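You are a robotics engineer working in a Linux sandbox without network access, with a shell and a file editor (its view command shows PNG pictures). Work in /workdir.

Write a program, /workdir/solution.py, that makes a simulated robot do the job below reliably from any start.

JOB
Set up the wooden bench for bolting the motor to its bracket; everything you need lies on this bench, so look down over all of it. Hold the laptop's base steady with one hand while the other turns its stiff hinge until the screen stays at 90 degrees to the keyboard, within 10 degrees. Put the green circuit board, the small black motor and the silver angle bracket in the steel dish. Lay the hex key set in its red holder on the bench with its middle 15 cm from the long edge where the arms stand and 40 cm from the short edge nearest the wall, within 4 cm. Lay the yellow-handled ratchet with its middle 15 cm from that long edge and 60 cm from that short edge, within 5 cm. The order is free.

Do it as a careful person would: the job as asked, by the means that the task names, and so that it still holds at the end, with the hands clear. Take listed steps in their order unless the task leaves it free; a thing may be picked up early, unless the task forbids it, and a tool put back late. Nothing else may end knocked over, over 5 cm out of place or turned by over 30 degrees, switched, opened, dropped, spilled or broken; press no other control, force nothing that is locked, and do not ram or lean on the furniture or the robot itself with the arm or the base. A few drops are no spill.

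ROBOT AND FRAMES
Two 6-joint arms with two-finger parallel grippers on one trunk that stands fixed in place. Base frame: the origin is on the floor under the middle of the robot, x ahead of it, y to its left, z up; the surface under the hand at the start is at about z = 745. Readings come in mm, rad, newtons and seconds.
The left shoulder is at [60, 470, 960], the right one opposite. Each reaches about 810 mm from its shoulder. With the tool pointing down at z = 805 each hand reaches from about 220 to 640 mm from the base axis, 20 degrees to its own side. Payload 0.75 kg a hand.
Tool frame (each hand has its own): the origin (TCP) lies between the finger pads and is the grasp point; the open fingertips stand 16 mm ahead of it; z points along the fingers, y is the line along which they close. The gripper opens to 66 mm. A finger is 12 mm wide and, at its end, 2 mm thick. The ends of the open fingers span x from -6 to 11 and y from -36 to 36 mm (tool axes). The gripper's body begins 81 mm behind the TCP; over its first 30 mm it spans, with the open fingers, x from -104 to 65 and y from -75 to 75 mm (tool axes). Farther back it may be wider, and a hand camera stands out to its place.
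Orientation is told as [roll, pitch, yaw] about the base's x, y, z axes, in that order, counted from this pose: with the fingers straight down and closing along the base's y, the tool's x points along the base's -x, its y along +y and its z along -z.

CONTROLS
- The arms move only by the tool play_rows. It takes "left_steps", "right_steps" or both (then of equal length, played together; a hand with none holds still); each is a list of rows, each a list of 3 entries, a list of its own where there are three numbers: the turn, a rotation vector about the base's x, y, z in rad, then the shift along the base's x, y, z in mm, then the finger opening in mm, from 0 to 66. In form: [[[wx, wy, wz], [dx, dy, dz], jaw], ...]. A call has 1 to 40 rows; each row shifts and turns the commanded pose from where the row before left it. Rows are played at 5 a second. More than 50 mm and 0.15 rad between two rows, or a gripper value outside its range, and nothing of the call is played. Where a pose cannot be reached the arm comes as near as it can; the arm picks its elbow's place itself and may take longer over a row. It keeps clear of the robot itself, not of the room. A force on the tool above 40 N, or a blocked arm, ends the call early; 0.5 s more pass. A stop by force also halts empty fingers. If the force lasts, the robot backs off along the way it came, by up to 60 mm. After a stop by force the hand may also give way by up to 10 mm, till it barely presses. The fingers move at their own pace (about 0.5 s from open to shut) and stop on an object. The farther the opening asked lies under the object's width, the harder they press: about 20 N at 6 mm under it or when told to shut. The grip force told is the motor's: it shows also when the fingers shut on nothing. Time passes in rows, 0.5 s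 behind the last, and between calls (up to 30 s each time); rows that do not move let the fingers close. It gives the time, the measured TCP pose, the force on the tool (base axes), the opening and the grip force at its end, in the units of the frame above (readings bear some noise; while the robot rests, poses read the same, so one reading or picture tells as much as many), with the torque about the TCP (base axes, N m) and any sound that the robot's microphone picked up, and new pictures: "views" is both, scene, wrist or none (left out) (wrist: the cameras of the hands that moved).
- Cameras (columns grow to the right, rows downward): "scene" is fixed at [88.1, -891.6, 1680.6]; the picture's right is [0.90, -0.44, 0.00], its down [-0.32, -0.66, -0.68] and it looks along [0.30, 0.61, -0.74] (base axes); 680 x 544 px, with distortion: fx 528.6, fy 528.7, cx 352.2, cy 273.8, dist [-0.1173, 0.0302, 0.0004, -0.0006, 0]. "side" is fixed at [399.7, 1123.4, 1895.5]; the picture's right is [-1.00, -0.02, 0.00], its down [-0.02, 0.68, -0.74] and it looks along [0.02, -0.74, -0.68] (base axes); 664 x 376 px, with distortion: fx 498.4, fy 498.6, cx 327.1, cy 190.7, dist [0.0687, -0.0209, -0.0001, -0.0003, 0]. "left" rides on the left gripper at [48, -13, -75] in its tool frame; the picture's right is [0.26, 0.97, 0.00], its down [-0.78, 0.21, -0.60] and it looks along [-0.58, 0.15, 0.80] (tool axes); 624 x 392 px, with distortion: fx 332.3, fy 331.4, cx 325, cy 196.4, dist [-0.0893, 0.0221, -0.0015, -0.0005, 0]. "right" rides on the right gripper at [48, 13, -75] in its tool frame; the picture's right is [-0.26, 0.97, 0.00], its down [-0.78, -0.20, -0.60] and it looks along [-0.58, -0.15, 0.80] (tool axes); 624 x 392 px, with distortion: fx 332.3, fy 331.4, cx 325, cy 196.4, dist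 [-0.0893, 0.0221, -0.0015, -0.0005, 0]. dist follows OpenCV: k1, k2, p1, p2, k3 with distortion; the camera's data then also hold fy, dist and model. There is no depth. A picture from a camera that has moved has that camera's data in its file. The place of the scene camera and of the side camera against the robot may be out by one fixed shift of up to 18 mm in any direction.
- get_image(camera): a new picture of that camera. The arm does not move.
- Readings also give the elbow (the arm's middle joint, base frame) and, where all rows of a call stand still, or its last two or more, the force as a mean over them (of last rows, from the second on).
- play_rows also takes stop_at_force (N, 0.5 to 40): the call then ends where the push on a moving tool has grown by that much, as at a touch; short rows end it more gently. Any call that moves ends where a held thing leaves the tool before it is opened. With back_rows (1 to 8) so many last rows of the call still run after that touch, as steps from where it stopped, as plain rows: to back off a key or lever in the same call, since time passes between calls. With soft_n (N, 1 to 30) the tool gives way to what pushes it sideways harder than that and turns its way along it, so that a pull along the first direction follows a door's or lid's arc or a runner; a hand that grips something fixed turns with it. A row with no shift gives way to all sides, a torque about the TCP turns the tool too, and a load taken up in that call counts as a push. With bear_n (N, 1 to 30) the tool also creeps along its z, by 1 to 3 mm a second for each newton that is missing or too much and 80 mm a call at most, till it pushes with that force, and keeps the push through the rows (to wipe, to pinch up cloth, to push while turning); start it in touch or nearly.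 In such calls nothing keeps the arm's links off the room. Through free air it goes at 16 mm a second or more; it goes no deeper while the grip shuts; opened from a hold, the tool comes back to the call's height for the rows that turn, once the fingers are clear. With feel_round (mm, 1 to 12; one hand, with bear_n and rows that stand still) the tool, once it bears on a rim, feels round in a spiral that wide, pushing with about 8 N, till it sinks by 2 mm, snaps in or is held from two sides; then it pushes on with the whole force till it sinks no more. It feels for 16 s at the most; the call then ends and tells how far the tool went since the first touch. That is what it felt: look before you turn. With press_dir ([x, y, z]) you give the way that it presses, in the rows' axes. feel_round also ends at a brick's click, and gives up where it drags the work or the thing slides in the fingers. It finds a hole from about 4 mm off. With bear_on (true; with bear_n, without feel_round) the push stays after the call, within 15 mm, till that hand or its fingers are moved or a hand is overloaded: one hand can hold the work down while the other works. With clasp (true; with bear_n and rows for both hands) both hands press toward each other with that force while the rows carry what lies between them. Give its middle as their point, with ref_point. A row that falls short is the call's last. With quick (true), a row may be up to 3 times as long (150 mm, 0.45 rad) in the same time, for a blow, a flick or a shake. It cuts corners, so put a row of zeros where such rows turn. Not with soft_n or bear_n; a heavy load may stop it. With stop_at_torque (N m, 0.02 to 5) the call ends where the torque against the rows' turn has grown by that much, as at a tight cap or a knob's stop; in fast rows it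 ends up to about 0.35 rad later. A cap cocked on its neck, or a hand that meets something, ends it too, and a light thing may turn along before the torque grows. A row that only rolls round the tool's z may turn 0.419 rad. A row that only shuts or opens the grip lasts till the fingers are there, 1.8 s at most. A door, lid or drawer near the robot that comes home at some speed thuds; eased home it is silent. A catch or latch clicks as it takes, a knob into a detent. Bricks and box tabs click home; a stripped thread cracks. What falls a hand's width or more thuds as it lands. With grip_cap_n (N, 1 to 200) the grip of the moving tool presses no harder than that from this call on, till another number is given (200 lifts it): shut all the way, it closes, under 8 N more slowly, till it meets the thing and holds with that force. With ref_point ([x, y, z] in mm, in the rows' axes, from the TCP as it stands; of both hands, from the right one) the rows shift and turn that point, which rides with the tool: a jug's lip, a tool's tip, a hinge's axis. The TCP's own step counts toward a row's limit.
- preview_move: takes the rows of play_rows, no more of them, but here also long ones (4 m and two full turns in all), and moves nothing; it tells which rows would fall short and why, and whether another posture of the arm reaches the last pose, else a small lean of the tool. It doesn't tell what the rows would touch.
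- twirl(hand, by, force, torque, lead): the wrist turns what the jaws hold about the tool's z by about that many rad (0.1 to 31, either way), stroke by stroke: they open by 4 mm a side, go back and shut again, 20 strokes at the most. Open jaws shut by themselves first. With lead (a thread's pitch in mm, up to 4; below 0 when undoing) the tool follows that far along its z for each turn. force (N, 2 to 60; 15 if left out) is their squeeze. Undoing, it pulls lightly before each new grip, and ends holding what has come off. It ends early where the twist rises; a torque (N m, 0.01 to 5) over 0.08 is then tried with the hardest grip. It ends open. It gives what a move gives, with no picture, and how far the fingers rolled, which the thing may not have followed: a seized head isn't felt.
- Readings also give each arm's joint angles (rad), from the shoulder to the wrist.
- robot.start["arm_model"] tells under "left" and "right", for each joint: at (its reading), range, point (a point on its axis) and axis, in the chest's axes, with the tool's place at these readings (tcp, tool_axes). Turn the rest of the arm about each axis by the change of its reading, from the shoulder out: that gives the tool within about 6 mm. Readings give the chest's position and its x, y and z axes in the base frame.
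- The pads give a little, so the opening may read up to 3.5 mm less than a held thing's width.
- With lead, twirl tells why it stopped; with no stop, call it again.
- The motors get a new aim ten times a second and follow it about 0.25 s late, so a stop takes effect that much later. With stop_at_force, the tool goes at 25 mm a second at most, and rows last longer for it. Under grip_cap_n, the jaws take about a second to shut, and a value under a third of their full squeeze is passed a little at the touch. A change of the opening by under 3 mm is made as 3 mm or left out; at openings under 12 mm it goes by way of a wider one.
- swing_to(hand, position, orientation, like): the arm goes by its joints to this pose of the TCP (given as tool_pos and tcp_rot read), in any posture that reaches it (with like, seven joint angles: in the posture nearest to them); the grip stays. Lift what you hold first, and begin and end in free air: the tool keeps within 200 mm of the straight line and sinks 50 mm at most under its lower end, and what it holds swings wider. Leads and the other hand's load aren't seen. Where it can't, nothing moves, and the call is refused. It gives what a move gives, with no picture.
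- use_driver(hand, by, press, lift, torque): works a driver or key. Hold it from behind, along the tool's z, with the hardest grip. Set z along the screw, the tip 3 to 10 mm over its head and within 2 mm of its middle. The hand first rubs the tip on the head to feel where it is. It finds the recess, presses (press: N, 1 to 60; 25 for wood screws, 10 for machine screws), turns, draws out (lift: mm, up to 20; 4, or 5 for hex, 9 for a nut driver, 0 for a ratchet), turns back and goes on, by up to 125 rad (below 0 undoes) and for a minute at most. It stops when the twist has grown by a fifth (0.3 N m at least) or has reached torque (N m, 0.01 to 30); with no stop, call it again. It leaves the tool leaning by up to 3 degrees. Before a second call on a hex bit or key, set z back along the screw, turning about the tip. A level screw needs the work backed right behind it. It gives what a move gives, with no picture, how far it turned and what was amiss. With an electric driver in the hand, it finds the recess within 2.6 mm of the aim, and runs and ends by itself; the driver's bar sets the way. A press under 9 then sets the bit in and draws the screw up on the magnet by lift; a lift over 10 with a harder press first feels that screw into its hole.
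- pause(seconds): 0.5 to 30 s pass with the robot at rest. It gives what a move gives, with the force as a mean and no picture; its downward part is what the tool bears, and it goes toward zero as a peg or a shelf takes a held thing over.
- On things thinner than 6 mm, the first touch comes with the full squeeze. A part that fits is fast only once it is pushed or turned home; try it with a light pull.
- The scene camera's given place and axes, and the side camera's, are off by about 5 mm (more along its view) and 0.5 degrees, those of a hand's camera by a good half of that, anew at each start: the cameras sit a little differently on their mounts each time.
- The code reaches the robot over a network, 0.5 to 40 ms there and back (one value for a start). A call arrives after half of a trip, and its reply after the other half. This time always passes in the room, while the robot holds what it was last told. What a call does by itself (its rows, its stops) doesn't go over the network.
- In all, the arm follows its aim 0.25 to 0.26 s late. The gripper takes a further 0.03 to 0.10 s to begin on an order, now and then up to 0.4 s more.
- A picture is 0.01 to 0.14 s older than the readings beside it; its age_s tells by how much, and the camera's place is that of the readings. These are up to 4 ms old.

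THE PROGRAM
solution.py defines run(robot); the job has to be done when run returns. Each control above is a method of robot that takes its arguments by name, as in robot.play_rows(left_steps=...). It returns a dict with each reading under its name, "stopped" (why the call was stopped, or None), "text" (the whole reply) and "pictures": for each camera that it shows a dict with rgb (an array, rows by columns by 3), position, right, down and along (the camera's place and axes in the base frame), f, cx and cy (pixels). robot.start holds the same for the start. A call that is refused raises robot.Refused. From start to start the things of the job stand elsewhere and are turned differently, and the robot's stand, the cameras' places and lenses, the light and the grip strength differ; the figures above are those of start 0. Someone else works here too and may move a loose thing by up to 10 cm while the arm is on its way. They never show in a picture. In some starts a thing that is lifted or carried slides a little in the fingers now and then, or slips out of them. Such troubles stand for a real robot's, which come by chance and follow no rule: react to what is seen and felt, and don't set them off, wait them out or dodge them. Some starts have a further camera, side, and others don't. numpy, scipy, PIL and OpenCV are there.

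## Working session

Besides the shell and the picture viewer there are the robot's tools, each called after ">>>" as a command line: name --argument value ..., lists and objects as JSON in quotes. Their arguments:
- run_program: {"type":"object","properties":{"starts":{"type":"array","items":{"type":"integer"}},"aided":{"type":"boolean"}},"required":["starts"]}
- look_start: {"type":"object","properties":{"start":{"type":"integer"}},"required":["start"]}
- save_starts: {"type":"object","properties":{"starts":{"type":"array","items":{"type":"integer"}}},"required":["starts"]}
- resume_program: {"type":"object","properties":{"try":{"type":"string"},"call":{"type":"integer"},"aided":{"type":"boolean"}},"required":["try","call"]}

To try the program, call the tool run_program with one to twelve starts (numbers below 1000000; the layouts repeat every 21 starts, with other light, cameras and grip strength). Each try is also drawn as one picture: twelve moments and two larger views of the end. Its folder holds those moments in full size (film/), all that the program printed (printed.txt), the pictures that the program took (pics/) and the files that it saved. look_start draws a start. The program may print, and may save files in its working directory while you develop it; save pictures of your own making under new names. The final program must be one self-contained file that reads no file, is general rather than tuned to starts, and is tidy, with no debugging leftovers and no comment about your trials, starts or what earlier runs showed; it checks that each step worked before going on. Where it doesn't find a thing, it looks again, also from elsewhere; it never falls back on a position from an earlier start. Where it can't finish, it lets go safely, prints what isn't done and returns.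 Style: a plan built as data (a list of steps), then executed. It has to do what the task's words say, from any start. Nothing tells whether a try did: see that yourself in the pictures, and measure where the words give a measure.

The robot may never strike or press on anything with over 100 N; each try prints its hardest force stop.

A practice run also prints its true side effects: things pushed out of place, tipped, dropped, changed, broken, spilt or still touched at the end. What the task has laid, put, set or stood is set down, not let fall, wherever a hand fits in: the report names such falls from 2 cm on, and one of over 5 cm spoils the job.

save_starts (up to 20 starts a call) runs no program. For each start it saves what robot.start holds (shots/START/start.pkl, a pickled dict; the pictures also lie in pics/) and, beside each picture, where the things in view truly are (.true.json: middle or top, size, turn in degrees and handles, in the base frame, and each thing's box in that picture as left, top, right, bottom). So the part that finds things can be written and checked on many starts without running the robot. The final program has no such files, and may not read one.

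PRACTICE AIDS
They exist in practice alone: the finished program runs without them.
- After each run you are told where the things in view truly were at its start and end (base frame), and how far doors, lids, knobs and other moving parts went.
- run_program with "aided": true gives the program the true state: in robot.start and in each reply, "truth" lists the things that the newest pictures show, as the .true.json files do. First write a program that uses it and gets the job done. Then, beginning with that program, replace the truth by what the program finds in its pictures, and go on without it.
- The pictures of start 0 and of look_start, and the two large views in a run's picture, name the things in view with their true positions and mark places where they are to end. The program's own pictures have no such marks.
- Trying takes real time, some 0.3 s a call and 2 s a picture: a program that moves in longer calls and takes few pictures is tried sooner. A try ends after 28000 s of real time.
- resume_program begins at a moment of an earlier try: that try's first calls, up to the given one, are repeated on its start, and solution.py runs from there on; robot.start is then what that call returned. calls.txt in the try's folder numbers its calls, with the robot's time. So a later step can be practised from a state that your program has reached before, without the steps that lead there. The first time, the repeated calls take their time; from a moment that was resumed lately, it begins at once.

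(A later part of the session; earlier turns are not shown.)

```bash
cd /workdir && sed -n 68,125p src/c_view.py; cat src/d_arm.py
```

```text
        return cv2.remap(image, pixels, None, cv2.INTER_LINEAR, borderValue=(outside,) * 4)

    def shows(self, pixels):
        return self.sample(self.blind, pixels, 1).reshape(pixels.shape[:-1]) == 0

    def cover(self, middles, radii, joined=False):
        """Marks the pixels that these balls take up, or the hull of them all, as blind."""
        eye, axes = self.camera()
        ahead = (middles - eye) @ axes[:, 2] > radii + 12
        skins = self.project(middles[ahead, None] + (radii[ahead, None, None] + 2) * BALL)
        for skin in [skins.reshape(-1, 2)] if joined and ahead.any() else skins:
            cv2.fillConvexPoly(self.blind, cv2.convexHull(np.int32(skin)), 1)

    @cached_property
    def tones(self):
        return blur(np.sqrt(np.float32(self.picture["rgb"])), 0.8)

    @cached_property
    def evidence(self):
        """For each colour, how much each pixel speaks for it (1) or against it (-1)."""
        rgb = blur(self.picture["rgb"], 0.7)
        r, g, b = np.log(rgb + 10).transpose(2, 0, 1)
        hues = np.dstack([(r + g + b) / 3, r - g, b - (r + g) / 2])
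        pixels = self.project(grid(np.arange(230, 760, 12), np.arange(-480, 480, 12), [BENCH_Z]))
        top = self.sample(hues, pixels)[self.shows(pixels), 0]
        top = top[(top[:, 2] < -0.17) | (top[:, 0] > GLARE)]
        wood = PLAIN_WOOD
        if len(top) > 10:
            top = top[top[:, 0] >= np.percentile(top[:, 0], 90) - 0.8]
            wood = np.median(top[top[:, 2] <= np.percentile(top[:, 2], 75)], 0)
            if wood[0] > GLARE:
                wood = np.r_[wood[0] + 0.1, PLAIN_WOOD[1:]]
        light, redder, bluer = np.float32(hues - wood).transpose(2, 0, 1)
        lit = ramp(light, -0.9, -0.5) * (1 - self.blind)
        glare = ramp(rgb[..., 0], 243, 252) * ramp(-above_mean(rgb[..., 2], lit, 60), -60, -35)
        pale = (bluer - redder) / 0.59          # 0 on wood, 1 on anything grey
        green = ramp(-redder - 0.3 * bluer.clip(0), 0.16, 0.4)
        red = ramp(redder, 0.15, 0.35)
        yellow = ramp(-bluer - 1.6 * redder, 0.1, 0.22) * (1 - green)
        grey = np.maximum(ramp(pale, 0.35, 0.7) * (1 - glare), ramp(-light, 0.9, 1.4))
        foreign = np.max([grey, green, red, yellow * (1 - glare)], 0)
        grey = grey * (1 - green) * (1 - red)
        grain = cv2.erode(blur(np.abs(blur(r - b, 1.2) - blur(r - b, 5)), 4), np.ones((13, 13)))
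        woody = lit * ((ramp(grain, 0.005, 0.014) - 0.5) * ramp(-rgb[..., 2], -250, -235)
                       + (above_mean(r - b, lit, 18) / 0.06).clip(-1.5, 1.5))
        dark, metal = 2 * grey * ramp(-light, 0.1, 0.6) - 1, 2 * grey - 1 + glare
        dusky = np.maximum(dark, 2 * ramp(-light, 0.55, 0.95) - 1)
        dimmed = ramp(-above_mean(light, 1 - grey, 10), 0.02, 0.25)
        return {WOOD: woody, FLOOR: -woody, BARE: -0.6 * foreign, MIXED: 1.3 * foreign - 0.3,
                DARK: dark, DUSKY: dusky, METAL: metal, GLOSSY: np.maximum(dark, 0.7 * metal),
                MIRROR: np.maximum(0.7 * metal, 1.1 * dimmed - 0.5),
                GREEN: green + foreign - 1, RED: red + foreign - 1,
                YELLOW: np.maximum(yellow + foreign - 1, -0.3),
                BLUE: np.maximum(ramp(bluer, 0.5, 0.7) + foreign - 1, 0.5 * dusky),
                WHITE: 2 * ramp(light, -0.3, 0.1) * np.maximum(grey, glare) - 1}


class Outline:
# ------------------------------------------------------------------ the arms

UPPER_ARM, FOREARM, WRIST_TO_TCP, FINGERTIP = 305.9, 300.0, 199.8, 16.0
UPPER_ARM_BEND = 0.1974
STRETCH = 596.0                 # farthest that the wrist is sent from the shoulder
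JOINT_LOW = np.array([-2.0, -1.7, 0.1, -2.6, 0.22, -2.95])    # the wrist stays bent one way
JOINT_HIGH = np.array([2.0, 1.19, 3.0, 2.6, 2.14, 2.95])
JOINT_SWEEP = np.array([500.0, 500.0, 400.0, 150.0, 200.0, 90.0])     # mm of travel per rad
JOINT_PLAY = np.array([3, 16, 10, 3, 6, 3]) / 1000     # a moving joint trails its aim by this
PARKED = np.array([1.62, -0.55, 2.05, 0.0, 1.64, 0.0])     # over the platform, out of the cameras' way
USUAL_POSTURES = np.array([[0, 0, 1.5, 0, 1.7, 0], [0.9, 0.5, 1.1, 0, 1.5, 0]])
FAULT_SPREAD = np.array([0.04, 0.04, 0.04, 0.09, 0.05, 0.05, 7, 7, 4])
FAULT_DRIFT = np.repeat([0.0025, 1.0], [6, 3])             # from one picture to the next
OPEN, SHUT, EMPTY = 66.0, 0.0, 0.6      # fingers that shut on nothing read less than EMPTY
NO_LOAD = np.zeros((0, 4))

# One finger as balls (x, outward, z, radius), from its sections (z, x from, x to, thickness).
FINGER = np.array([(x, thick / 2, z, thick / 2)
                   for z, x0, x1, thick in ((14, -3, 9, 4), (7, -6, 10, 6), (0, -10, 12, 8),
                                            (-10, -14, 14, 12), (-20, -18, 17, 16),
                                            (-33, -24, 22, 21), (-47, -30, 26, 25),
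                                            (-62, -24, 24, 25))
                   for x in np.linspace(x0 + thick / 2, x1 - thick / 2, 3)]
                  + [(x, 28, -66, 15) for x in (-8, 0, 8)])
FINGER_BALLS = 2 * len(FINGER)
# Rail, housing, wrist and camera mounts as balls (x, y, z, radius), with a safety margin.
PALM = np.array([(0, y, -84, 26) for y in np.linspace(-58, 58, 6)]
                + [(0, 0, -110, 36), (0, 0, -140, 38), (0, 0, -170, 40), (0, 0, -200, 44),
                   (-80, -14, -108, 33), (-80, 14, -108, 33), (-45, 0, -118, 22),
                   (54, -12, -83, 22), (54, 12, -83, 22), (30, 0, -86, 16)], float)


def cheapest_path(cost, is_clear):
    """The nodes that lead from node 0 to node 1 by clear links; None if no such path is found."""
    is_clear = cache(is_clear)
    for _ in range(6 * len(cost)):
        total, before = dijkstra(cost, indices=0, return_predecessors=True)
        if np.isinf(total[1]):
            break
        path = [1]
        while path[0] != 0:
            path.insert(0, before[path[0]])
        blocked = next((link for link in zip(path, path[1:]) if not is_clear(*link)), None)
        if not blocked:
            return path
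        cost[blocked] = cost[blocked[::-1]] = 0
    return None


class Arm:
    """Kinematics of one arm. Joint angles are as read; poses are true ones, if not said otherwise."""

    def __init__(self, side):
        self.side = side
        self.sign = 1 if side == "right" else -1
        self.shoulder = np.array([60.0, -470.0 * self.sign, 960.0])
        self.fault = Error(9)           # of the six joint readings, and of the shoulder's place
        self.load = NO_LOAD             # balls of the held thing, in tool axes
        self.failures = []              # tool poses at which taking a thing has not worked

    def fault_covariance(self):
        """The joints may be well out, but only so that the TCP keeps near its reading."""
        information = np.diag(1 / FAULT_SPREAD ** 2)
        for joints in USUAL_POSTURES:
            slopes = 1e4 * (self.forward(joints + 1e-4 * np.eye(6))[0] - self.forward(joints)[0])
            information[:6, :6] += slopes @ slopes.T / 7.0 ** 2
        return np.linalg.inv(information)

    def forward(self, joints):
        """Pose of the tool and place of the elbow, as they would be read at these joint angles."""
        waist, lift, bend, roll, pitch, spin = np.moveaxis(joints, -1, 0)
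        base = about(2, self.sign * waist)
        elbow = self.shoulder + UPPER_ARM * (base @ about(1, lift + UPPER_ARM_BEND))[..., 2]
        forearm = base @ about(1, lift + bend)
        rot = forearm @ about(2, self.sign * roll) @ about(1, pitch) @ about(2, self.sign * spin)
        return elbow + FOREARM * forearm[..., 2] + WRIST_TO_TCP * rot[..., 2], rot, elbow

    def true_pose(self, joints):
        pos, rot, _ = self.forward(joints + self.fault.pose[:6])
        return pos + self.fault.pose[6:], rot

    def solve(self, pos, rot):
        """Joint angles for poses, and the room left to the limits in mm (below 0: too far)."""
        wrist = pos - WRIST_TO_TCP * rot[..., 2] - self.shoulder - self.fault.pose[6:]
        out, high, far = length(wrist[..., :2]), wrist[..., 2], length(wrist)
        cosine = (UPPER_ARM ** 2 + far ** 2 - FOREARM ** 2) / (2 * UPPER_ARM * far)
        upper = np.arctan2(out, high) - np.arccos(cosine.clip(-1, 1))
        fore = np.arctan2(out - UPPER_ARM * np.sin(upper), high - UPPER_ARM * np.cos(upper))
        rest = inverse(about(2, heading(wrist)) @ about(1, fore)) @ rot
        joints = np.stack([self.sign * heading(wrist), upper - UPPER_ARM_BEND,
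                           fore - upper + UPPER_ARM_BEND, self.sign * heading(rest[..., 2]),
                           np.arccos(rest[..., 2, 2].clip(-1, 1)),
                           self.sign * np.arctan2(rest[..., 2, 1], -rest[..., 2, 0])], -1) - self.fault.pose[:6]
        slack = np.minimum(joints - JOINT_LOW, JOINT_HIGH - joints).min(-1)
        return joints, np.minimum(150 * slack, STRETCH - far)

    def tool_balls(self, jaw):
        fingers = [(FINGER + [0, jaw / 2, 0, 0]) * [1, side, 1, 1] for side in (1, -1)]
        return np.vstack(fingers + [self.load, PALM])

    def balls(self, joints, jaw):
        """Middles and radii of balls that cover fingers, load, hand and arm, in that order."""
        pos, rot = self.true_pose(joints)
        elbow = self.forward(joints)[2]
        tool = self.tool_balls(jaw)
        wrist = pos - WRIST_TO_TCP * rot[..., 2]
        links = ([wrist + (elbow - wrist) * t for t in np.linspace(0.12, 1, 8)]
                 + [elbow + (self.shoulder - elbow) * t for t in (0.2, 0.4, 0.6)])
        middles = np.concatenate([pos[..., None, :] + tool[:, :3] @ inverse(rot),
                                  np.stack(links, -2)], -2)
        return middles, np.r_[tool[:, 3], 42, 42, 40, 36, 36, 40, 48, 52, 60, 52, 46]

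    def gaps(self, joints, jaw, solids):
        middles, radii = self.balls(joints, jaw)
        return distance(middles, solids) - radii

    def clearance(self, joints, jaw, solids):
        return self.gaps(joints, jaw, solids).min(-1)

    def as_solids(self, joints, jaw):
        middles, radii = self.balls(joints, jaw)
        keep = np.r_[np.arange(1, FINGER_BALLS, 3), np.arange(FINGER_BALLS, len(radii))]
        return [Solid(middles[i], np.eye(3), np.zeros(3), radii[i] + 12) for i in keep]

    def exposure(self, joints, solids):
        """How much worse it is to carry a thing here than low over the bare bench."""
        pos = self.forward(joints)[0]
        covered = distance(pos * [1, 1, 0] + (BENCH_Z + 30) * UP, solids, 28) < 28
        return (pos[..., 2] - BENCH_Z - 70).clip(0) / 50 + 2 * covered

    def route(self, start, goal, jaw, solids, margin=22.0):
        """Corner points of a short path through joint space that keeps clear of the solids."""
        def room(joints):
            """Clearance beyond the margin, which shrinks toward ends that lie in tight places."""
            away = np.abs(joints[:, None] - ends) @ JOINT_SWEEP
            wanted = np.minimum(margin, (at_ends - 1.5 + 0.08 * away).min(1))
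            return self.clearance(joints, jaw, solids) - wanted

        def is_clear(a, b):
            return room(np.linspace(a, b, 2 + int(np.abs(b - a) @ JOINT_SWEEP / 18))).min() > 0

        ends = np.array([start, goal])
        at_ends = self.clearance(ends, jaw, solids)
        if at_ends[1] < -8:
            raise Trouble(f"something is where the {self.side} hand is to go")
        if not len(self.load) and is_clear(start, goal):
            return list(ends)
        rng = np.random.default_rng(0)
        for count, stray in ((140, 90), (260, 200)):
            pos, rot = self.true_pose(start + (goal - start) * rng.uniform(-0.2, 1.2, (count, 1)).clip(0, 1))
            pos += stray * rng.uniform(0.2, 1, (count, 1)) * rng.normal([0, 0, 0.8], [1, 1, 0.7], (count, 3))
            nodes = self.solve(pos, rot)[0].clip(JOINT_LOW, JOINT_HIGH)
            nodes = np.vstack([ends, nodes[room(nodes) > 0]])
            cost = length((nodes[:, None] - nodes) * JOINT_SWEEP)
            if len(self.load):
                cost *= 1 + self.exposure(np.linspace(nodes[:, None], nodes, 9)[1::2], solids).mean(0)
            path = cheapest_path(cost + 60, lambda a, b: is_clear(nodes[a], nodes[b]))
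            if path:
                return list(nodes[path])
        raise Trouble(f"no clear way for the {self.side} hand")


class Hand(Arm):
    """An arm of the robot itself: moves it and keeps its newest readings."""

    def __init__(self, robot, side, readings):
        super().__init__(side)
        self.robot = robot
        self.readings = readings        # shared by both hands
        self.mount = Error(6)           # of its camera
        self.mount_merit = -0.01 * length(MOUNT_SHIFTS / [2.5, 2.5, 3.5]) ** 2
        self.jaw = OPEN
        self.held = 0.0                 # the opening at which the load was gripped
        self.lag = np.zeros(6)          # how far each joint's aim lies from its reading

    def reading(self, name):
        return np.array(self.readings[f"{self.side}_{name}"], float)

    @property
    def joints(self):
        return np.delete(self.reading("joint angles"), 2)

    @property
    def read_pose(self):
        rot = Rotation.from_euler("xyz", self.reading("tcp_rot")).as_matrix() @ TOOL_DOWN
        return self.reading("tool_pos"), rot

    @property
    def pose(self):
        return self.true_pose(self.joints)

    @property
    def width(self):
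        return float(self.reading("grip_width"))

    def play(self, rows, **options):
        """Plays rows of (turn, shift); returns why they were stopped, or None."""
        rows = [[np.asarray(w, float).tolist(), np.asarray(d, float).tolist(), float(self.jaw)]
                for w, d in rows]
        for first in range(0, len(rows), 40):
            try:
                reply = self.robot.play_rows(**{f"{self.side}_steps": rows[first:first + 40]},
                                             **options)
            except self.robot.Refused as refusal:
                raise Trouble(f"the {self.side} hand's move was refused: {refusal}")
            self.readings.update(reply)
            if reply["stopped"]:
                return reply["stopped"]
        return None

    def rest(self, rows=1, **options):
        return self.play([(np.zeros(3), np.zeros(3))] * rows, **options)

    def grip(self, jaw):
        self.jaw = jaw
        self.rest(3)

    def trace(self, corners, pace, pressing=False, **options):
        """Moves through these joint angles, `pace` mm a row, aiming ahead of each joint's play."""
        path = [self.joints]
        for corner in corners:
            count = 2 + int(np.abs(corner - path[-1]) @ JOINT_SWEEP / 6)
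            path.extend(np.linspace(path[-1], corner, count)[1:])
        lags = [self.lag]
        for step in np.diff(path, axis=0):
            most = np.maximum(JOINT_PLAY, lags[-1] * np.sign(step))
            ahead = np.minimum(lags[-1] * np.sign(step) + 10 * np.abs(step), most)
            lags.append(np.where(step == 0, lags[-1], ahead * np.sign(step)))
        aims = np.add(path, lags)
        pos, rot, _ = self.forward(aims)
        rows = np.r_[0, np.cumsum(np.maximum(length(np.diff(pos, axis=0)) / pace,
                                             length(turn_between(rot[:-1], rot[1:])) / 0.13) + 1e-6)]
        marks = np.linspace(0, rows[-1], int(rows[-1]) + 2)
        marks = np.r_[0, marks[1] / 3, marks[1:-1], marks[-1] - marks[1] / 3, marks[-1], marks[-1]]
        pos, rot, _ = self.forward(np.transpose([np.interp(marks, rows, aim) for aim in aims.T]))
        stopped = self.play(zip(turn_between(rot[:-1], rot[1:]), np.diff(pos, axis=0)), **options)
        self.lag = aims[-1] - self.joints if pressing else lags[-1].clip(-JOINT_PLAY, JOINT_PLAY)
        self.lag *= not stopped
        if len(self.load) and self.width < 0.4 * self.held:
            raise Slipped(f"what the {self.side} hand held has slipped")
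        if stopped:
            raise Stopped(f"the {self.side} hand was stopped: {stopped}")

    def line(self, pos, rot=None, pace=14.0, **options):
        """Moves straight to a true pose."""
        here, axes = self.pose
        twist = np.zeros(3) if rot is None else turn_between(axes, rot)
        share = np.linspace(0, 1, 2 + int(length(pos - here) / 15 + length(twist) / 0.1))[1:, None]
        joints, slack = self.solve(here + share * (pos - here), turn(share * twist) @ axes)
        if slack[-1] < -15:
            raise Trouble(f"the {self.side} hand does not reach {np.round(pos)}")
        self.trace(joints, pace, **options)

    def settle(self, pos, rot, within=2.0, moves=4):
        """Takes up what the soft joints leave of a move."""
        for _ in range(moves):
            if length(self.pose[0] - pos) < within:
                return
            with suppress(Stopped):     # at full stretch the joints' friction can pass for a touch
                self.line(pos, rot)

    def approach(self, pos, rot, offsets, pace=10.0):
        """Closes in by stages, each of which takes up the last one's miss without turning back."""
        for offset in offsets:
            self.line(pos + offset, rot, pace)

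    def lower(self, pos, rot):
        """Lowers the load to this pose, and a little on unless something bears it."""
        try:
            for depth in (3, 9):
                self.line(pos - depth * UP, rot, 7, pressing=True)
                if self.pose[0][2] > pos[2] - depth + 3:
                    return
        except Stopped:
            if self.pose[0][2] > pos[2] + 12:
                raise

    def push(self, pos, rot, way, far):
        """Pushes so far beyond this place, by short stages that keep the soft arm on its line."""
        stops = 0
        for _ in range(int(far / 5) + 10):
            off = self.pose[0] - pos
            if off @ way > far - 3 or stops > 3:
                return
            rise = np.clip(off[2] + 1, 0, 4)        # a push that bears down makes things stick
            try:
                self.line(pos + min(off @ way + 15, far + 5) * way + rise * UP, rot, 5, pressing=True)
            except Stopped:
                stops += 1

    def let_go(self):
        """Lowers whatever still hangs in the fingers till something bears it, and opens them."""
        for _ in range(6 if len(self.load) and self.width > EMPTY else 0):
            high = self.pose[0][2]
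            self.rest(15, bear_n=4, press_dir=[0, 0, -1])
            if high - self.pose[0][2] < 20:
                break
        self.load = NO_LOAD
        self.grip(min(OPEN, self.width + 12))

    def travel(self, joints, solids):
        """Goes to these joint angles by a clear way; with a load, or after a stop, more slowly."""
        def attempt(pace):
            self.trace(self.route(self.joints, joints, max(self.jaw, self.width), solids)[1:], pace)

        try:
            attempt(26.0 if len(self.load) else 42.0)
        except Stopped:
            attempt(14.0)

    def go(self, pos, rot, solids):
        joints, slack = self.solve(pos, rot)
        if slack < -6:
            raise Trouble(f"the {self.side} hand does not reach {np.round(pos)}")
        self.travel(joints, solids)
```

```bash
cd /workdir && cat src/e_lid.py src/f_moves.py
```

```text
# ------------------------------------------------------------------ planning the laptop

UPRIGHT = np.pi / 2
BENCH_TOP = solid((-500, -1500, 0), (1500, 1500, BENCH_Z))
# Bare places on the base, clear of the keys, the touchpad and the power button, and how clear.
BARE_DECK = np.array([(u, v, min(178 - abs(u), v - 23, 125 - v))
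                      for u, v in grid((-164, -145, -105, 112, 145, 164), (36, 55, 85, 110))]
                     + [(164, -95, 5), (150, -95, 5)])


def lid_solid(laptop, angle):
    return solid((-LAPTOP_HALF[0], -4, -LID_HALF_THICK), (LAPTOP_HALF[0], LID_LENGTH, LID_HALF_THICK),
                 *lid_frame(laptop, angle))


def base_solid(laptop):
    return solid((*-LAPTOP_HALF, 0), (*LAPTOP_HALF, DECK), *frame(laptop))


def lid_contact(arm, laptop, angles, spot, rot, face):
    """TCP places at which the shut fingers just touch the lid's back (face 1) or front (-1)."""
    hinge, axes = lid_frame(laptop, angles)
    pos = hinge + rotate(axes, spot) - FINGERTIP * rot[..., 2]
    fingers = arm.tool_balls(SHUT)[:FINGER_BALLS]
    local = ((pos - hinge)[..., None, :] + fingers[:, :3] @ inverse(rot)) @ axes
    beside = np.hypot((np.abs(local[..., 0]) - LAPTOP_HALF[0]).clip(0),
                      (local[..., 1] - LID_LENGTH).clip(0))
    depth = np.sqrt((fingers[:, 3] ** 2 - beside ** 2).clip(0)) + LID_HALF_THICK - face * local[..., 2]
    back_off = np.where(beside < fingers[:, 3], depth, 0).max(-1)
    return pos + face * back_off[..., None] * axes[..., 2], back_off


def hold_options(arm, laptop, sweep, solids):
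    """Ways (merit, pos, rot, joints) to press on the palm rest, clear of the turning lid."""
    spot, lean, toward, spin = grid(range(len(BARE_DECK)), rad([0, 20, 35, 44, 50, 55, 59, 62]),
                                    rad([0, 12, -12, 25, -25, 40, -40, 60, -60]), rad([0, 40, -40, 90, -90])).T
    origin, axes = frame(laptop)
    place, inset = BARE_DECK[spot.astype(int), :2], BARE_DECK[spot.astype(int), 2]
    tip = origin + np.c_[place, np.full(len(place), DECK + 2)] @ axes.T
    rot = leaning(lean, heading(tip - arm.shoulder) + toward, spin)
    pos = tip - FINGERTIP * rot[..., 2]
    joints, slack = arm.solve(pos[:, None] + np.outer([-8, 0, 50], UP), rot[:, None])
    merit = 0.5 * slack.min(1).clip(max=25) + 0.8 * inset.clip(max=30) - 12 * lean - 2 * np.abs(spin)
    ok = slack.min(1) > 2
    gap = arm.clearance(joints[ok, 1:], SHUT, solids + [lid_solid(laptop, a) for a in sweep]).min(1)
    palm = arm.gaps(joints[ok, 1], SHUT, [base_solid(laptop), BENCH_TOP])[:, FINGER_BALLS:].min(1)
    gap = np.minimum(gap, palm + 12)
    merit[~ok] = -np.inf
    merit[ok] += np.where(gap > 0, gap.clip(max=35), -np.inf)
    return [(merit[i], pos[i], rot[i], joints[i, 1]) for i in best_first(merit, 60)]


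def push_options(arm, laptop, sweep, face, solids):
    """Ways (merit, spot, rot, joints) to push the lid through the sweep near its top edge."""
    along, lean, toward, spin = grid(np.linspace(-155, 155, 7), rad([0, 20, 35, 50, 65, 80]),
                                     rad(np.arange(-90, 91, 22.5)), rad([0, 90, -90, 165])).T
    spot = np.c_[along, np.full(len(along), LID_LENGTH - 30), np.zeros(len(along))]
    hinge, axes = lid_frame(laptop, np.mean(sweep))
    rot = leaning(lean, heading(hinge + spot @ axes.T - arm.shoulder) + toward, spin)
    angles = np.r_[sweep[0] + face * 0.16, sweep]
    pos, back_off = lid_contact(arm, laptop, angles, spot[:, None], rot[:, None], face)
    joints, slack = arm.solve(pos, rot[:, None])
    merit = 0.5 * slack.min(1).clip(max=25) - 0.7 * back_off[:, 1:].max(1) - 2 * np.abs(spin)
    merit -= 0.25 * (np.abs(along) - 110).clip(0)
    ok = (slack.min(1) > 2) & (back_off[:, 1:].max(1) < 28)
    gap = arm.clearance(joints[ok], SHUT, solids + [base_solid(laptop), BENCH_TOP]).min(1)
    for k, angle in enumerate(np.r_[sweep[0], sweep]):
        gaps = arm.gaps(joints[ok, k], SHUT, [lid_solid(laptop, angle)])
        gap = np.minimum(gap, gaps[:, FINGER_BALLS if k else 0:].min(1) + 8)
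    merit[~ok] = -np.inf
    merit[ok] += np.where(gap > 8, gap.clip(max=35), -np.inf)
    return [(merit[i], spot[i], rot[i], joints[i]) for i in best_first(merit, 120)]


def plan_lid(arms, laptop, solids):
    """Chooses which hand holds the base and where, and where the other pushes the lid."""
    face = 1 if laptop[LID] > UPRIGHT else -1
    sweep = np.linspace(laptop[LID], UPRIGHT - face * rad(3), 5)
    best, best_merit = None, -np.inf
    for holder, pusher in (arms, arms[::-1]):
        pushes = push_options(pusher, laptop, sweep, face, solids)
        if not pushes:
            continue
        push_merit = np.array([push[0] for push in pushes])
        middles, radii = pusher.balls(np.array([push[3] for push in pushes]), SHUT)
        for merit, pos, rot, joints in hold_options(holder, laptop, sweep, solids):
            if merit + push_merit[0] + 30 <= best_merit:
                break
            gap = (distance(middles, holder.as_solids(joints, SHUT)) - radii).min((1, 2))
            total = merit + push_merit + np.where(gap > 5, gap.clip(max=30), -np.inf)
            if total.max() > best_merit:
                _, spot, push_rot, _ = pushes[total.argmax()]
                best, best_merit = (holder, pos, rot, pusher, spot, push_rot, face), total.max()
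    if best is None:
        raise Stuck("no way to reach the laptop with both hands")
    return best


def plan_slide(arms, thing, spots, shift, solids):
    """Hand and tool pose for sliding a thing by a level push of the fingertips at one of the spots."""
    if min(thing.slid(share * shift).gap_to(solids) for share in (0.25, 0.5, 0.75, 1)) < 12:
        raise Stuck(f"something lies in the way of the {thing.shape.name}")
    lean, toward, spin, spot = grid(rad([0, 10, 20, 28, 35, 44, 50, 55]), rad(range(-80, 81, 20)),
                                    rad(range(-90, 91, 45)), range(len(spots))).T
    way, tip = shift / length(shift), spots[spot.astype(int)] + 7 * UP
    stations = np.array([50 * UP - 22 * way, -22 * way, 0 * way, shift + 5 * way])
    options = []
    for arm in arms:
        rot = leaning(lean, heading(tip - arm.shoulder) + toward, spin)
        digs_in = (rot[..., 2] @ way).clip(0)       # fingers that point ahead bend down under the push
        pos = tip - FINGERTIP * rot[..., 2] + np.outer(14 * digs_in, UP)
        joints, slack = arm.solve(pos[:, None] + stations, rot[:, None])
        before = arm.gaps(joints[:, :3], SHUT, thing.solids())
        after = arm.gaps(joints[:, 3], SHUT, thing.slid(shift).solids())
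        gap = np.min([before[:, :2].min((1, 2)) + 15,
                      np.minimum(before[:, 2], after)[:, FINGER_BALLS:].min(1),
                      arm.gaps(joints[:, 1], SHUT, [BENCH_TOP])[:, FINGER_BALLS:].min(1) + 15,
                      arm.clearance(joints, SHUT, solids).min(1)], 0)
        merit = np.minimum(gap, 2 * slack.min(1)).clip(max=35)
        merit = np.where(merit > 5, merit - 14 * lean - 25 * digs_in - 2 * np.abs(spin) - 4 * spot, -np.inf)
        options += [(merit[i], arm, pos[i], rot[i]) for i in best_first(merit, 1)]
    if not options:
        raise Stuck(f"no way to reach the side of the {thing.shape.name}")
    return max(options, key=itemgetter(0))[1:]
# ------------------------------------------------------------------ planning to move a thing

LOOK = np.array([28.0, 0.0, -85.0])     # tool axes: from here the hand's camera sees the grasp point
HOVER = np.array([0.0, 0.0, -38.0])

Grasp = namedtuple("Grasp", "pos rot width merit")


def grasps(shape):
    """All ways to take a thing, as arrays in its own axes."""
    which, flip, lean, roll = grid(range(len(shape.grips)), (0, np.pi),
                                   rad([0, 14, -14, 27, -27, 40, -40]), rad([0, 12, -12, 24, -24])).T
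    point, closing, width, tips = (np.array(entry)[which.astype(int)] for entry in zip(*shape.grips))
    rot = about(2, rad(closing - 90) + flip) @ about(1, lean) @ about(0, roll) @ TOOL_DOWN
    lowest = (rot[:, 2, ::2] @ FINGER[:, :3:2].T - FINGER[:, 3]).min(1) - np.abs(roll) * width / 2
    slide = (tips - lowest - point[:, 2]) / rot[:, 2, 2]
    merit = -14 * lean ** 2 - np.interp(np.abs(roll), rad([0, 12, 24]), [0, 25, 140])
    return Grasp(point + slide[:, None] * rot[..., 2], rot, width, merit)


def tool_at(pose, grasp):
    origin, axes = frame(pose)
    return origin + rotate(axes, grasp.pos), axes @ grasp.rot


def raised(pose):
    """How far a thing is lifted from this pose; over the dish it is more."""
    return np.where(on_dish(pose), 86.0 - pose[..., LIFT], 42.0)


def opening(width, taking):
    return min(OPEN, width + (26 if taking else 9))


def comfort(gap):
    """Merit of a clearance: it rises fast at first, and a touch rules a choice out."""
    return np.where(gap > 0, -45 * np.exp(-gap.clip(0) / 9), -np.inf)


def rate(arm, shape, poses, solids, taking, wanted=0.0):
    """Merit of each grasp (columns) for taking a thing at, or putting it to, each pose (rows)."""
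    ways = grasps(shape)
    merit = wanted + ways.merit / 2 + np.zeros((len(poses), 1))
    rows, columns = np.nonzero(np.isfinite(merit))
    pos, rot = tool_at(poses[rows], Grasp(*(entry[columns] for entry in ways)))
    stations = [pos + UP * raised(poses[rows, None]), pos]
    stations += [pos + rot @ way for way in (HOVER / 2, HOVER, LOOK)]
    joints, slack = arm.solve(np.stack(stations, 1), rot[:, None])
    slack = slack.min(1)
    ok = slack > 0
    merit[rows, columns] += np.where(ok, -14 * np.exp(-slack.clip(0) / 12), -np.inf)
    if solids and ok.any():
        middles, radii = arm.balls(joints[ok], opening(ways.width.max(), taking))
        above = (middles[..., 2] - radii)[..., FINGER_BALLS:].min((1, 2)) - BENCH_Z
        gap = (distance(middles, solids, 90) - radii).min((1, 2))
        merit[rows[ok], columns[ok]] += comfort(np.minimum(gap, above))
    return merit


def room_for(shape, poses, bench, solids, wanted):
    """Merit of bench poses by their distance from other things and from the bench's edges."""
    origin, axes = frame(poses)
    points = origin[:, None] + Thing(shape).points(25) @ inverse(axes)
    middle, edges = frame(bench.pose)
    inside = (BENCH_HALF - np.abs((points - middle) @ edges)[..., :2]).min(2)
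    return comfort((np.minimum(distance(points, solids), 3 * inside).min(1) - 6) * 20 / wanted)


def bench_poses(spots, turns):
    spot, yaw = grid(range(len(spots)), np.arange(turns) * 2 * np.pi / turns).T
    return np.c_[spots[spot.astype(int)], 0 * yaw, yaw, 0 * yaw]


def packed(shape, middle, board):
    """Poses in the dish: the motor beside the board, the bracket on the board's heat sink."""
    origin, axes = frame(board)
    aside = (np.r_[middle, 0] - origin) @ axes[:, 1]
    side, yaws = np.copysign(1, aside), np.arange(4) * np.pi / 2
    if shape is MOTOR:
        spots = np.tile([-1.5, side * np.clip(abs(aside) + 28, 35, 44), 0], (4, 1))
    else:
        spots = [-3, -6 * side, HEAT_SINK_TOP] - about(2, yaws) @ BRACKET_BALANCE
    return np.c_[board[:3] + spots @ axes.T, board[YAW] + yaws, 0 * yaws]


def mistrust(arm, thing):
    """For each grasp of the thing, how much it is like those that have failed this arm."""
    pos, rot = tool_at(thing.pose, grasps(thing.shape))
    return sum(15 * np.exp(-(length(pos - where) / 40) ** 2 - (length(turn_between(rot, how)) / 0.3) ** 2)
               for where, how in arm.failures)


def plan_move(arms, thing, places, place_merit, bench, solids):
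    """Hand, grasp and place for taking a thing to one of the places, or else to where a hand can."""
    def best(merits, poses):
        side, row, column = np.unravel_index(np.argmax(merits), merits.shape)
        return arms[side], Grasp(*(entry[column] for entry in grasps(shape))), poses[row]

    def rates(poses, taking, wanted, solids=solids):
        return np.array([rate(arm, shape, poses, solids, taking, one) for arm, one in zip(arms, wanted)])

    def relays(spots, solids):
        first, second = (rates(spots, taking, np.where(far_end > far_end.max() - 14, far_end, -np.inf), solids)
                         for taking, far_end in ((False, take), (True, put.max(1))))
        return first + second.max((0, 2))[:, None]

    shape = thing.shape
    take = rates(thing.pose[None], True, [-mistrust(arm, thing) for arm in arms])
    put = rates(places, False, [place_merit[:, None]] * 2)
    direct = take + put
    if direct.max() < take.max() + put.max() - 22:
        spots = bench_poses(grid(np.arange(240, 441, 25), np.arange(-125, 126, 25)), 12)
        room = room_for(shape, spots, bench, solids, 60)
        chosen = best_first(room + relays(spots, []).max((0, 2)), 24)
        relay = relays(spots[chosen], solids) + room[chosen, None]
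        if relay.max(initial=-np.inf) - 20 > direct.max():
            return best(relay, spots[chosen])
    if not np.isfinite(direct.max()):
        raise Stuck(f"no way to reach the {shape.name} and its place")
    return best(direct, places)
```

```bash
cd /workdir && cat src/g_world.py
```

```text
# ------------------------------------------------------------------ what the robot knows of the bench

LOOSE = (DISH, HEX_KEYS, BOARD, RATCHET, MOTOR, BRACKET)
CONVINCING = (0.42, 0.32, 0.2)      # the merit a picture must give a find, in each round of looking
UNEXPLORED = solid((180, -1500, 0), (1500, 1500, 1015))


def spread(radians, mm):
    """Spreads for the pose of a camera."""
    return np.repeat([radians, mm], 3)


class Workplace:
    """The two hands, and the things as the pictures have last shown them."""

    def __init__(self, robot):
        self.robot = robot
        readings = dict(robot.start)
        self.hands = [Hand(robot, side, readings) for side in ("left", "right")]
        self.things = {PLATFORM.name: Thing(PLATFORM)}
        self.contents = {}      # what lies in the dish, with poses counted from its middle
        self.mounts = {}        # of the fixed cameras
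        self.lost = {}          # where things were that have to be looked for again
        self.blanks = []        # close pictures that did not show what they should have
        self.home = None        # where the laptop stood, if it has had to be slid
        self.belief = Belief({})
        for hand in self.hands:
            self.belief.admit(hand.fault, hand.fault_covariance())
        self.sights = {hand: self.hand_view(hand, robot.start) for hand in self.hands}

    def __getitem__(self, shape):
        return self.things[shape.name]

    def __contains__(self, shape):
        return shape.name in self.things or shape.name in self.contents

    def note(self, thing, mm=5.0):
        self.forget(thing.shape)
        self.lost.pop(thing.shape.name, None)
        if on_dish(thing.pose):
            self.contents[thing.shape.name] = Thing(thing.shape, thing.pose - self.dish_place)
        else:
            self.things[thing.shape.name] = thing
            self.belief.admit(thing, np.diag(leeway(thing.shape, mm) ** 2))

    def forget(self, shape):
        self.contents.pop(shape.name, None)
        self.belief.drop(self.things.pop(shape.name, None))

    def lose(self, shape, place):
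        self.forget(shape)
        self.lost[shape.name] = place[:2]

    @property
    def dish_place(self):
        return self[DISH].pose * [1, 1, 0, 0, 0]

    def in_dish(self, name):
        return Thing(self.contents[name].shape, self.contents[name].pose + self.dish_place)

    def known(self, *without):
        names = [shape.name for shape in without]
        return [thing for name, thing in self.things.items() if name not in names]

    def solids(self, *without):
        things = self.known(*without) + [self.in_dish(name) for name in self.contents if DISH in self]
        return [one for thing in things for one in thing.solids()] + [UNEXPLORED] * (LAPTOP not in self)

    def other(self, hand):
        return self.hands[hand is self.hands[0]]

    def obstacles(self, hand):
        """What a hand must keep clear of; a load may tip and hang lower than it was taken."""
        other, loose = self.other(hand), self.solids(PLATFORM, BENCH, LAPTOP) if len(hand.load) else []
        taller = [one._replace(middle=one.middle + 22 * UP) for one in loose]
        return self.solids() + taller + other.as_solids(other.joints, other.width)

    def park(self, *hands):
        for hand in hands or self.hands:
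            if np.abs(hand.joints - PARKED).max() > 0.1:
                hand.travel(PARKED, self.obstacles(hand))

    # ---- pictures

    def covered(self, view):
        for hand in self.hands:
            middles, radii = hand.balls(hand.joints, hand.width)
            load = slice(FINGER_BALLS, FINGER_BALLS + len(hand.load))
            view.cover(middles, radii + 6 * (view.fault is None))
            view.cover(middles[load], radii[load], joined=True)
        return view

    def hand_view(self, hand, reply=None):
        """A picture of the hand's camera, whose place on the hand is set right by the fingers."""
        view = View((reply or self.robot.get_image(camera=hand.side))["pictures"][hand.side], hand.mount, hand)
        if hand.width > OPEN - 1 and hand.mount_merit.max() < 7:
            hand.mount_merit += finger_contrast(view)
            hand.mount.pose[3:] = MOUNT_SHIFTS[hand.mount_merit.argmax()]
        self.belief.loosen(hand.fault, FAULT_DRIFT)
        for thing in self.known(PLATFORM, BENCH, LAPTOP):
            self.belief.loosen(thing, leeway(thing.shape, 0.6))
        return self.covered(view)

    def fixed_view(self, name):
        """A picture of a fixed camera, whose place is set right by the robot's own platform."""
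        mount, platform = self.mounts.get(name, Error(6)), [self[PLATFORM]]
        view = self.covered(View(self.robot.get_image(camera=name)["pictures"][name], mount))
        if name not in self.mounts:
            Belief({mount: spread(0.01, 0)}).align([view], platform, platform)
            Belief({mount: spread(0.008, 10)}).fit([view], platform, platform, (8, 6, 4, 3))
            self.mounts[name] = mount
            self.belief.admit(mount, np.diag(spread(0.004, 4) ** 2))
        self.belief.loosen(mount, spread(0.0005, 0.5))
        return view

    def fixed_views(self):
        return [self.fixed_view(name) for name in ("scene", "side") if name in self.robot.start["pictures"]]

    def calibrate(self, hand):
        """Learns from the hand's picture of known things how its readings are out; None if not."""
        view, known = self.hand_view(hand), self.known()
        self.belief.align([view], known, known)
        return view if self.belief.fit([view], known, known, (12, 9, 7, 5, 4, 3), 0.3) else None

    def overview(self, hand, spots, wanted):
        """Takes the hand to where its camera sees most of the wanted spots."""
        self.park(self.other(hand))
        out, toward, high, spin = grid((200, 280, 360, 440), hand.sign * rad(range(-15, 91, 15)),
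                                       (1010, 1090), rad(range(-160, 161, 20))).T
        pos = hand.shoulder * [1, 1, 0] + np.c_[out * np.cos(toward), out * np.sin(toward), high]
        rot = leaning(0 * out, toward, spin)
        joints, slack = hand.solve(pos, rot)
        free = np.flatnonzero((slack > 5) & (hand.clearance(joints, OPEN, self.obstacles(hand)) > 45))
        if not len(free):
            raise Trouble(f"no place for the {hand.side} hand to look from")
        sight, tall = self.sights[hand], self.known(BENCH, *LOOSE)
        origin, axes = sight.carrier()
        eyes = pos + rot @ sight.eye
        worth = np.array([sight.shows(sight.project(origin + (spots - pos[i]) @ rot[i] @ axes.T))
                          * np.all([thing.met(spots, eyes[i]).min(0) > 1 for thing in tall], 0)
                          * ((eyes[i, 2] - BENCH_Z) / length(spots - eyes[i])).clip(max=0.8) ** 2
                          for i in free])
        best = (worth @ wanted).argmax()
        wanted *= 1 - 1.2 * worth[best]
        hand.jaw = OPEN
        hand.travel(joints[free[best]], self.obstacles(hand))

    # ---- finding things

    def find_furniture(self, views):
        """Finds the bench and the laptop; what the fixed cameras do not show, the hands look for."""
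        rim = self[PLATFORM].points(6) + BENCH_Z * UP
        for view in views:
            view.cover(rim, np.full(len(rim), 8))
        ahead = grid(range(200, 900, 30), range(-600, 601, 30), [BENCH_Z])
        wanted = np.ones(len(ahead))
        for shape, reach in ((BENCH, (200, 350)), (LAPTOP, (350, 520))):
            middle = self[BENCH].pose[:3] if shape is LAPTOP else (540, 0, 0)
            for hand in self.hands * 2:
                fit, thing = locate(views, shape, middle, reach, self.known(shape))[0]
                if fit > 0.1:
                    break
                self.overview(hand, ahead, wanted)
                views.append(self.hand_view(hand))
            else:
                raise Stuck(f"the {shape.name} is not to be seen")
            self.note(thing, 10)
            self.belief.fit(views, [thing], self.known(), (6, 5, 4, 3))
            self.belief.loosen(thing, leeway(shape, 3) * [1, 1, 0, 0.2, 0.3])
        self.measure(LAPTOP)

    def find_loose(self, views, shapes, least):
        """Finds these things on the bench; the motor and the bracket can pass for each other."""
        def rated(fit, thing, known):
            Belief({thing: leeway(thing.shape, 6)}).fit(views, [thing], known + [thing], (4, 3))
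            return credit(views, fit, thing, known), thing

        def find(order, known):
            finds = []
            for shape in order:
                matches = locate(views, shape, self[BENCH].pose[:3] - [50, 0, 0], (330, 560), known)
                merit, thing = max((rated(*match, known) for match in matches), key=itemgetter(0))
                if merit > least * max(2, len(outlines(views, [thing], known + [thing]))):
                    finds.append((merit, thing))
                    known = known + [thing]
            return finds

        alike = [shape for shape in shapes if shape is MOTOR or shape is BRACKET]
        for _, thing in find(shapes[:len(shapes) - len(alike)], self.known()):
            self.note(thing)
        orders = [find(order, self.known()) for order in permutations(alike)]
        for _, thing in max(orders, key=lambda finds: sum(merit for merit, _ in finds)):
            self.note(thing)

    def doubt(self, views):
        """Gives up the places of things that these pictures do not bear out."""
        for thing in self.known(PLATFORM, BENCH, LAPTOP):
            known = self.known(thing.shape)
            fit, match = search(views, thing.shape, [thing.pose], known, 3, 6)[0]
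            if credit(views, fit, match, known) < 0.3 * len(outlines(views, [thing], self.known())):
                self.lose(thing.shape, thing.pose)

    def missing(self, shapes):
        return [shape for shape in shapes if shape not in self]

    def survey(self, rounds=3):
        """Looks over the bench from more and more places till everything is found."""
        self.park()
        views = self.fixed_views() + self.blanks
        if LAPTOP not in self:
            self.find_furniture(views)
        middle, axes = frame(self[BENCH].pose)
        spots = middle + grid(range(-305, 306, 30), range(-505, 506, 30), [10]) @ axes.T
        wanted = 1.0 * (np.min([length(spots - hand.shoulder) for hand in self.hands], 0) < 780)
        for place in self.lost.values():
            wanted[length(spots[:, :2] - place) < 110] *= 12
        for least in CONVINCING[:rounds]:
            for hand in self.hands:
                for _ in range(3):
                    self.overview(hand, spots, wanted)
                    if view := self.calibrate(hand):
                        views.append(view)
                        break
            self.doubt(views)
            self.find_loose(views, self.missing(LOOSE), least)
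            if not self.missing(LOOSE):
                return

    def need(self, *shapes):
        """Makes sure that the places of these things are known."""
        if self.missing(shapes + LOOSE):
            self.survey()
        for shape in self.missing(shapes):
            raise Stuck(f"the {shape.name} is not to be seen")

    def correct(self, views, found, others):
        """Settles a thing where it has been found again, and with it the cameras and the others."""
        thing = self[found.shape]
        off = found.pose - thing.pose
        off[YAW] = wrap(off[YAW], rad(thing.shape.period))
        self.belief.loosen(thing, 0.7 * np.abs(off))
        thing.pose = thing.pose + off
        self.belief.fit(views, others + [thing], self.known(), (9, 7, 5, 4, 3))

    def inspect(self, hand, shape):
        """Finds a thing afresh in the hand's own picture, and so relative to the fingers."""
        view = self.hand_view(hand)
        self.belief.align([view], self.known(), self.known())
        merit, found = recognise(view, self[shape], 115, self.known(shape))
        if merit < 0.6:
            self.belief.revert()
            self.lose(shape, self[shape].pose)
            self.blanks.append(view)
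            raise Trouble(f"the {shape.name} is not where it was")
        self.correct([view], found, self.known(shape))
        return view

    def measure(self, shape):
        """Finds a thing afresh near its last place with the fixed cameras; returns its pose."""
        views, known, poses = self.fixed_views(), self.known(shape), self[shape].pose[None]
        fit, found = locate(views, shape, poses[0, :3], 120, known)[0]
        if shape is LAPTOP:
            poses = np.vstack([poses, varied(poses[0] * [1, 1, 1, 1, 0], [0], np.arange(45, 136, 3))])
        if fit > 0.25:
            Belief({found: leeway(shape, 6)}).fit(views, [found], known + [found], (6, 4, 3))
            poses = np.vstack([poses, found.pose])
        self.correct(views, likeliest(views, shape, poses, known), [])
        return self[shape].pose
```

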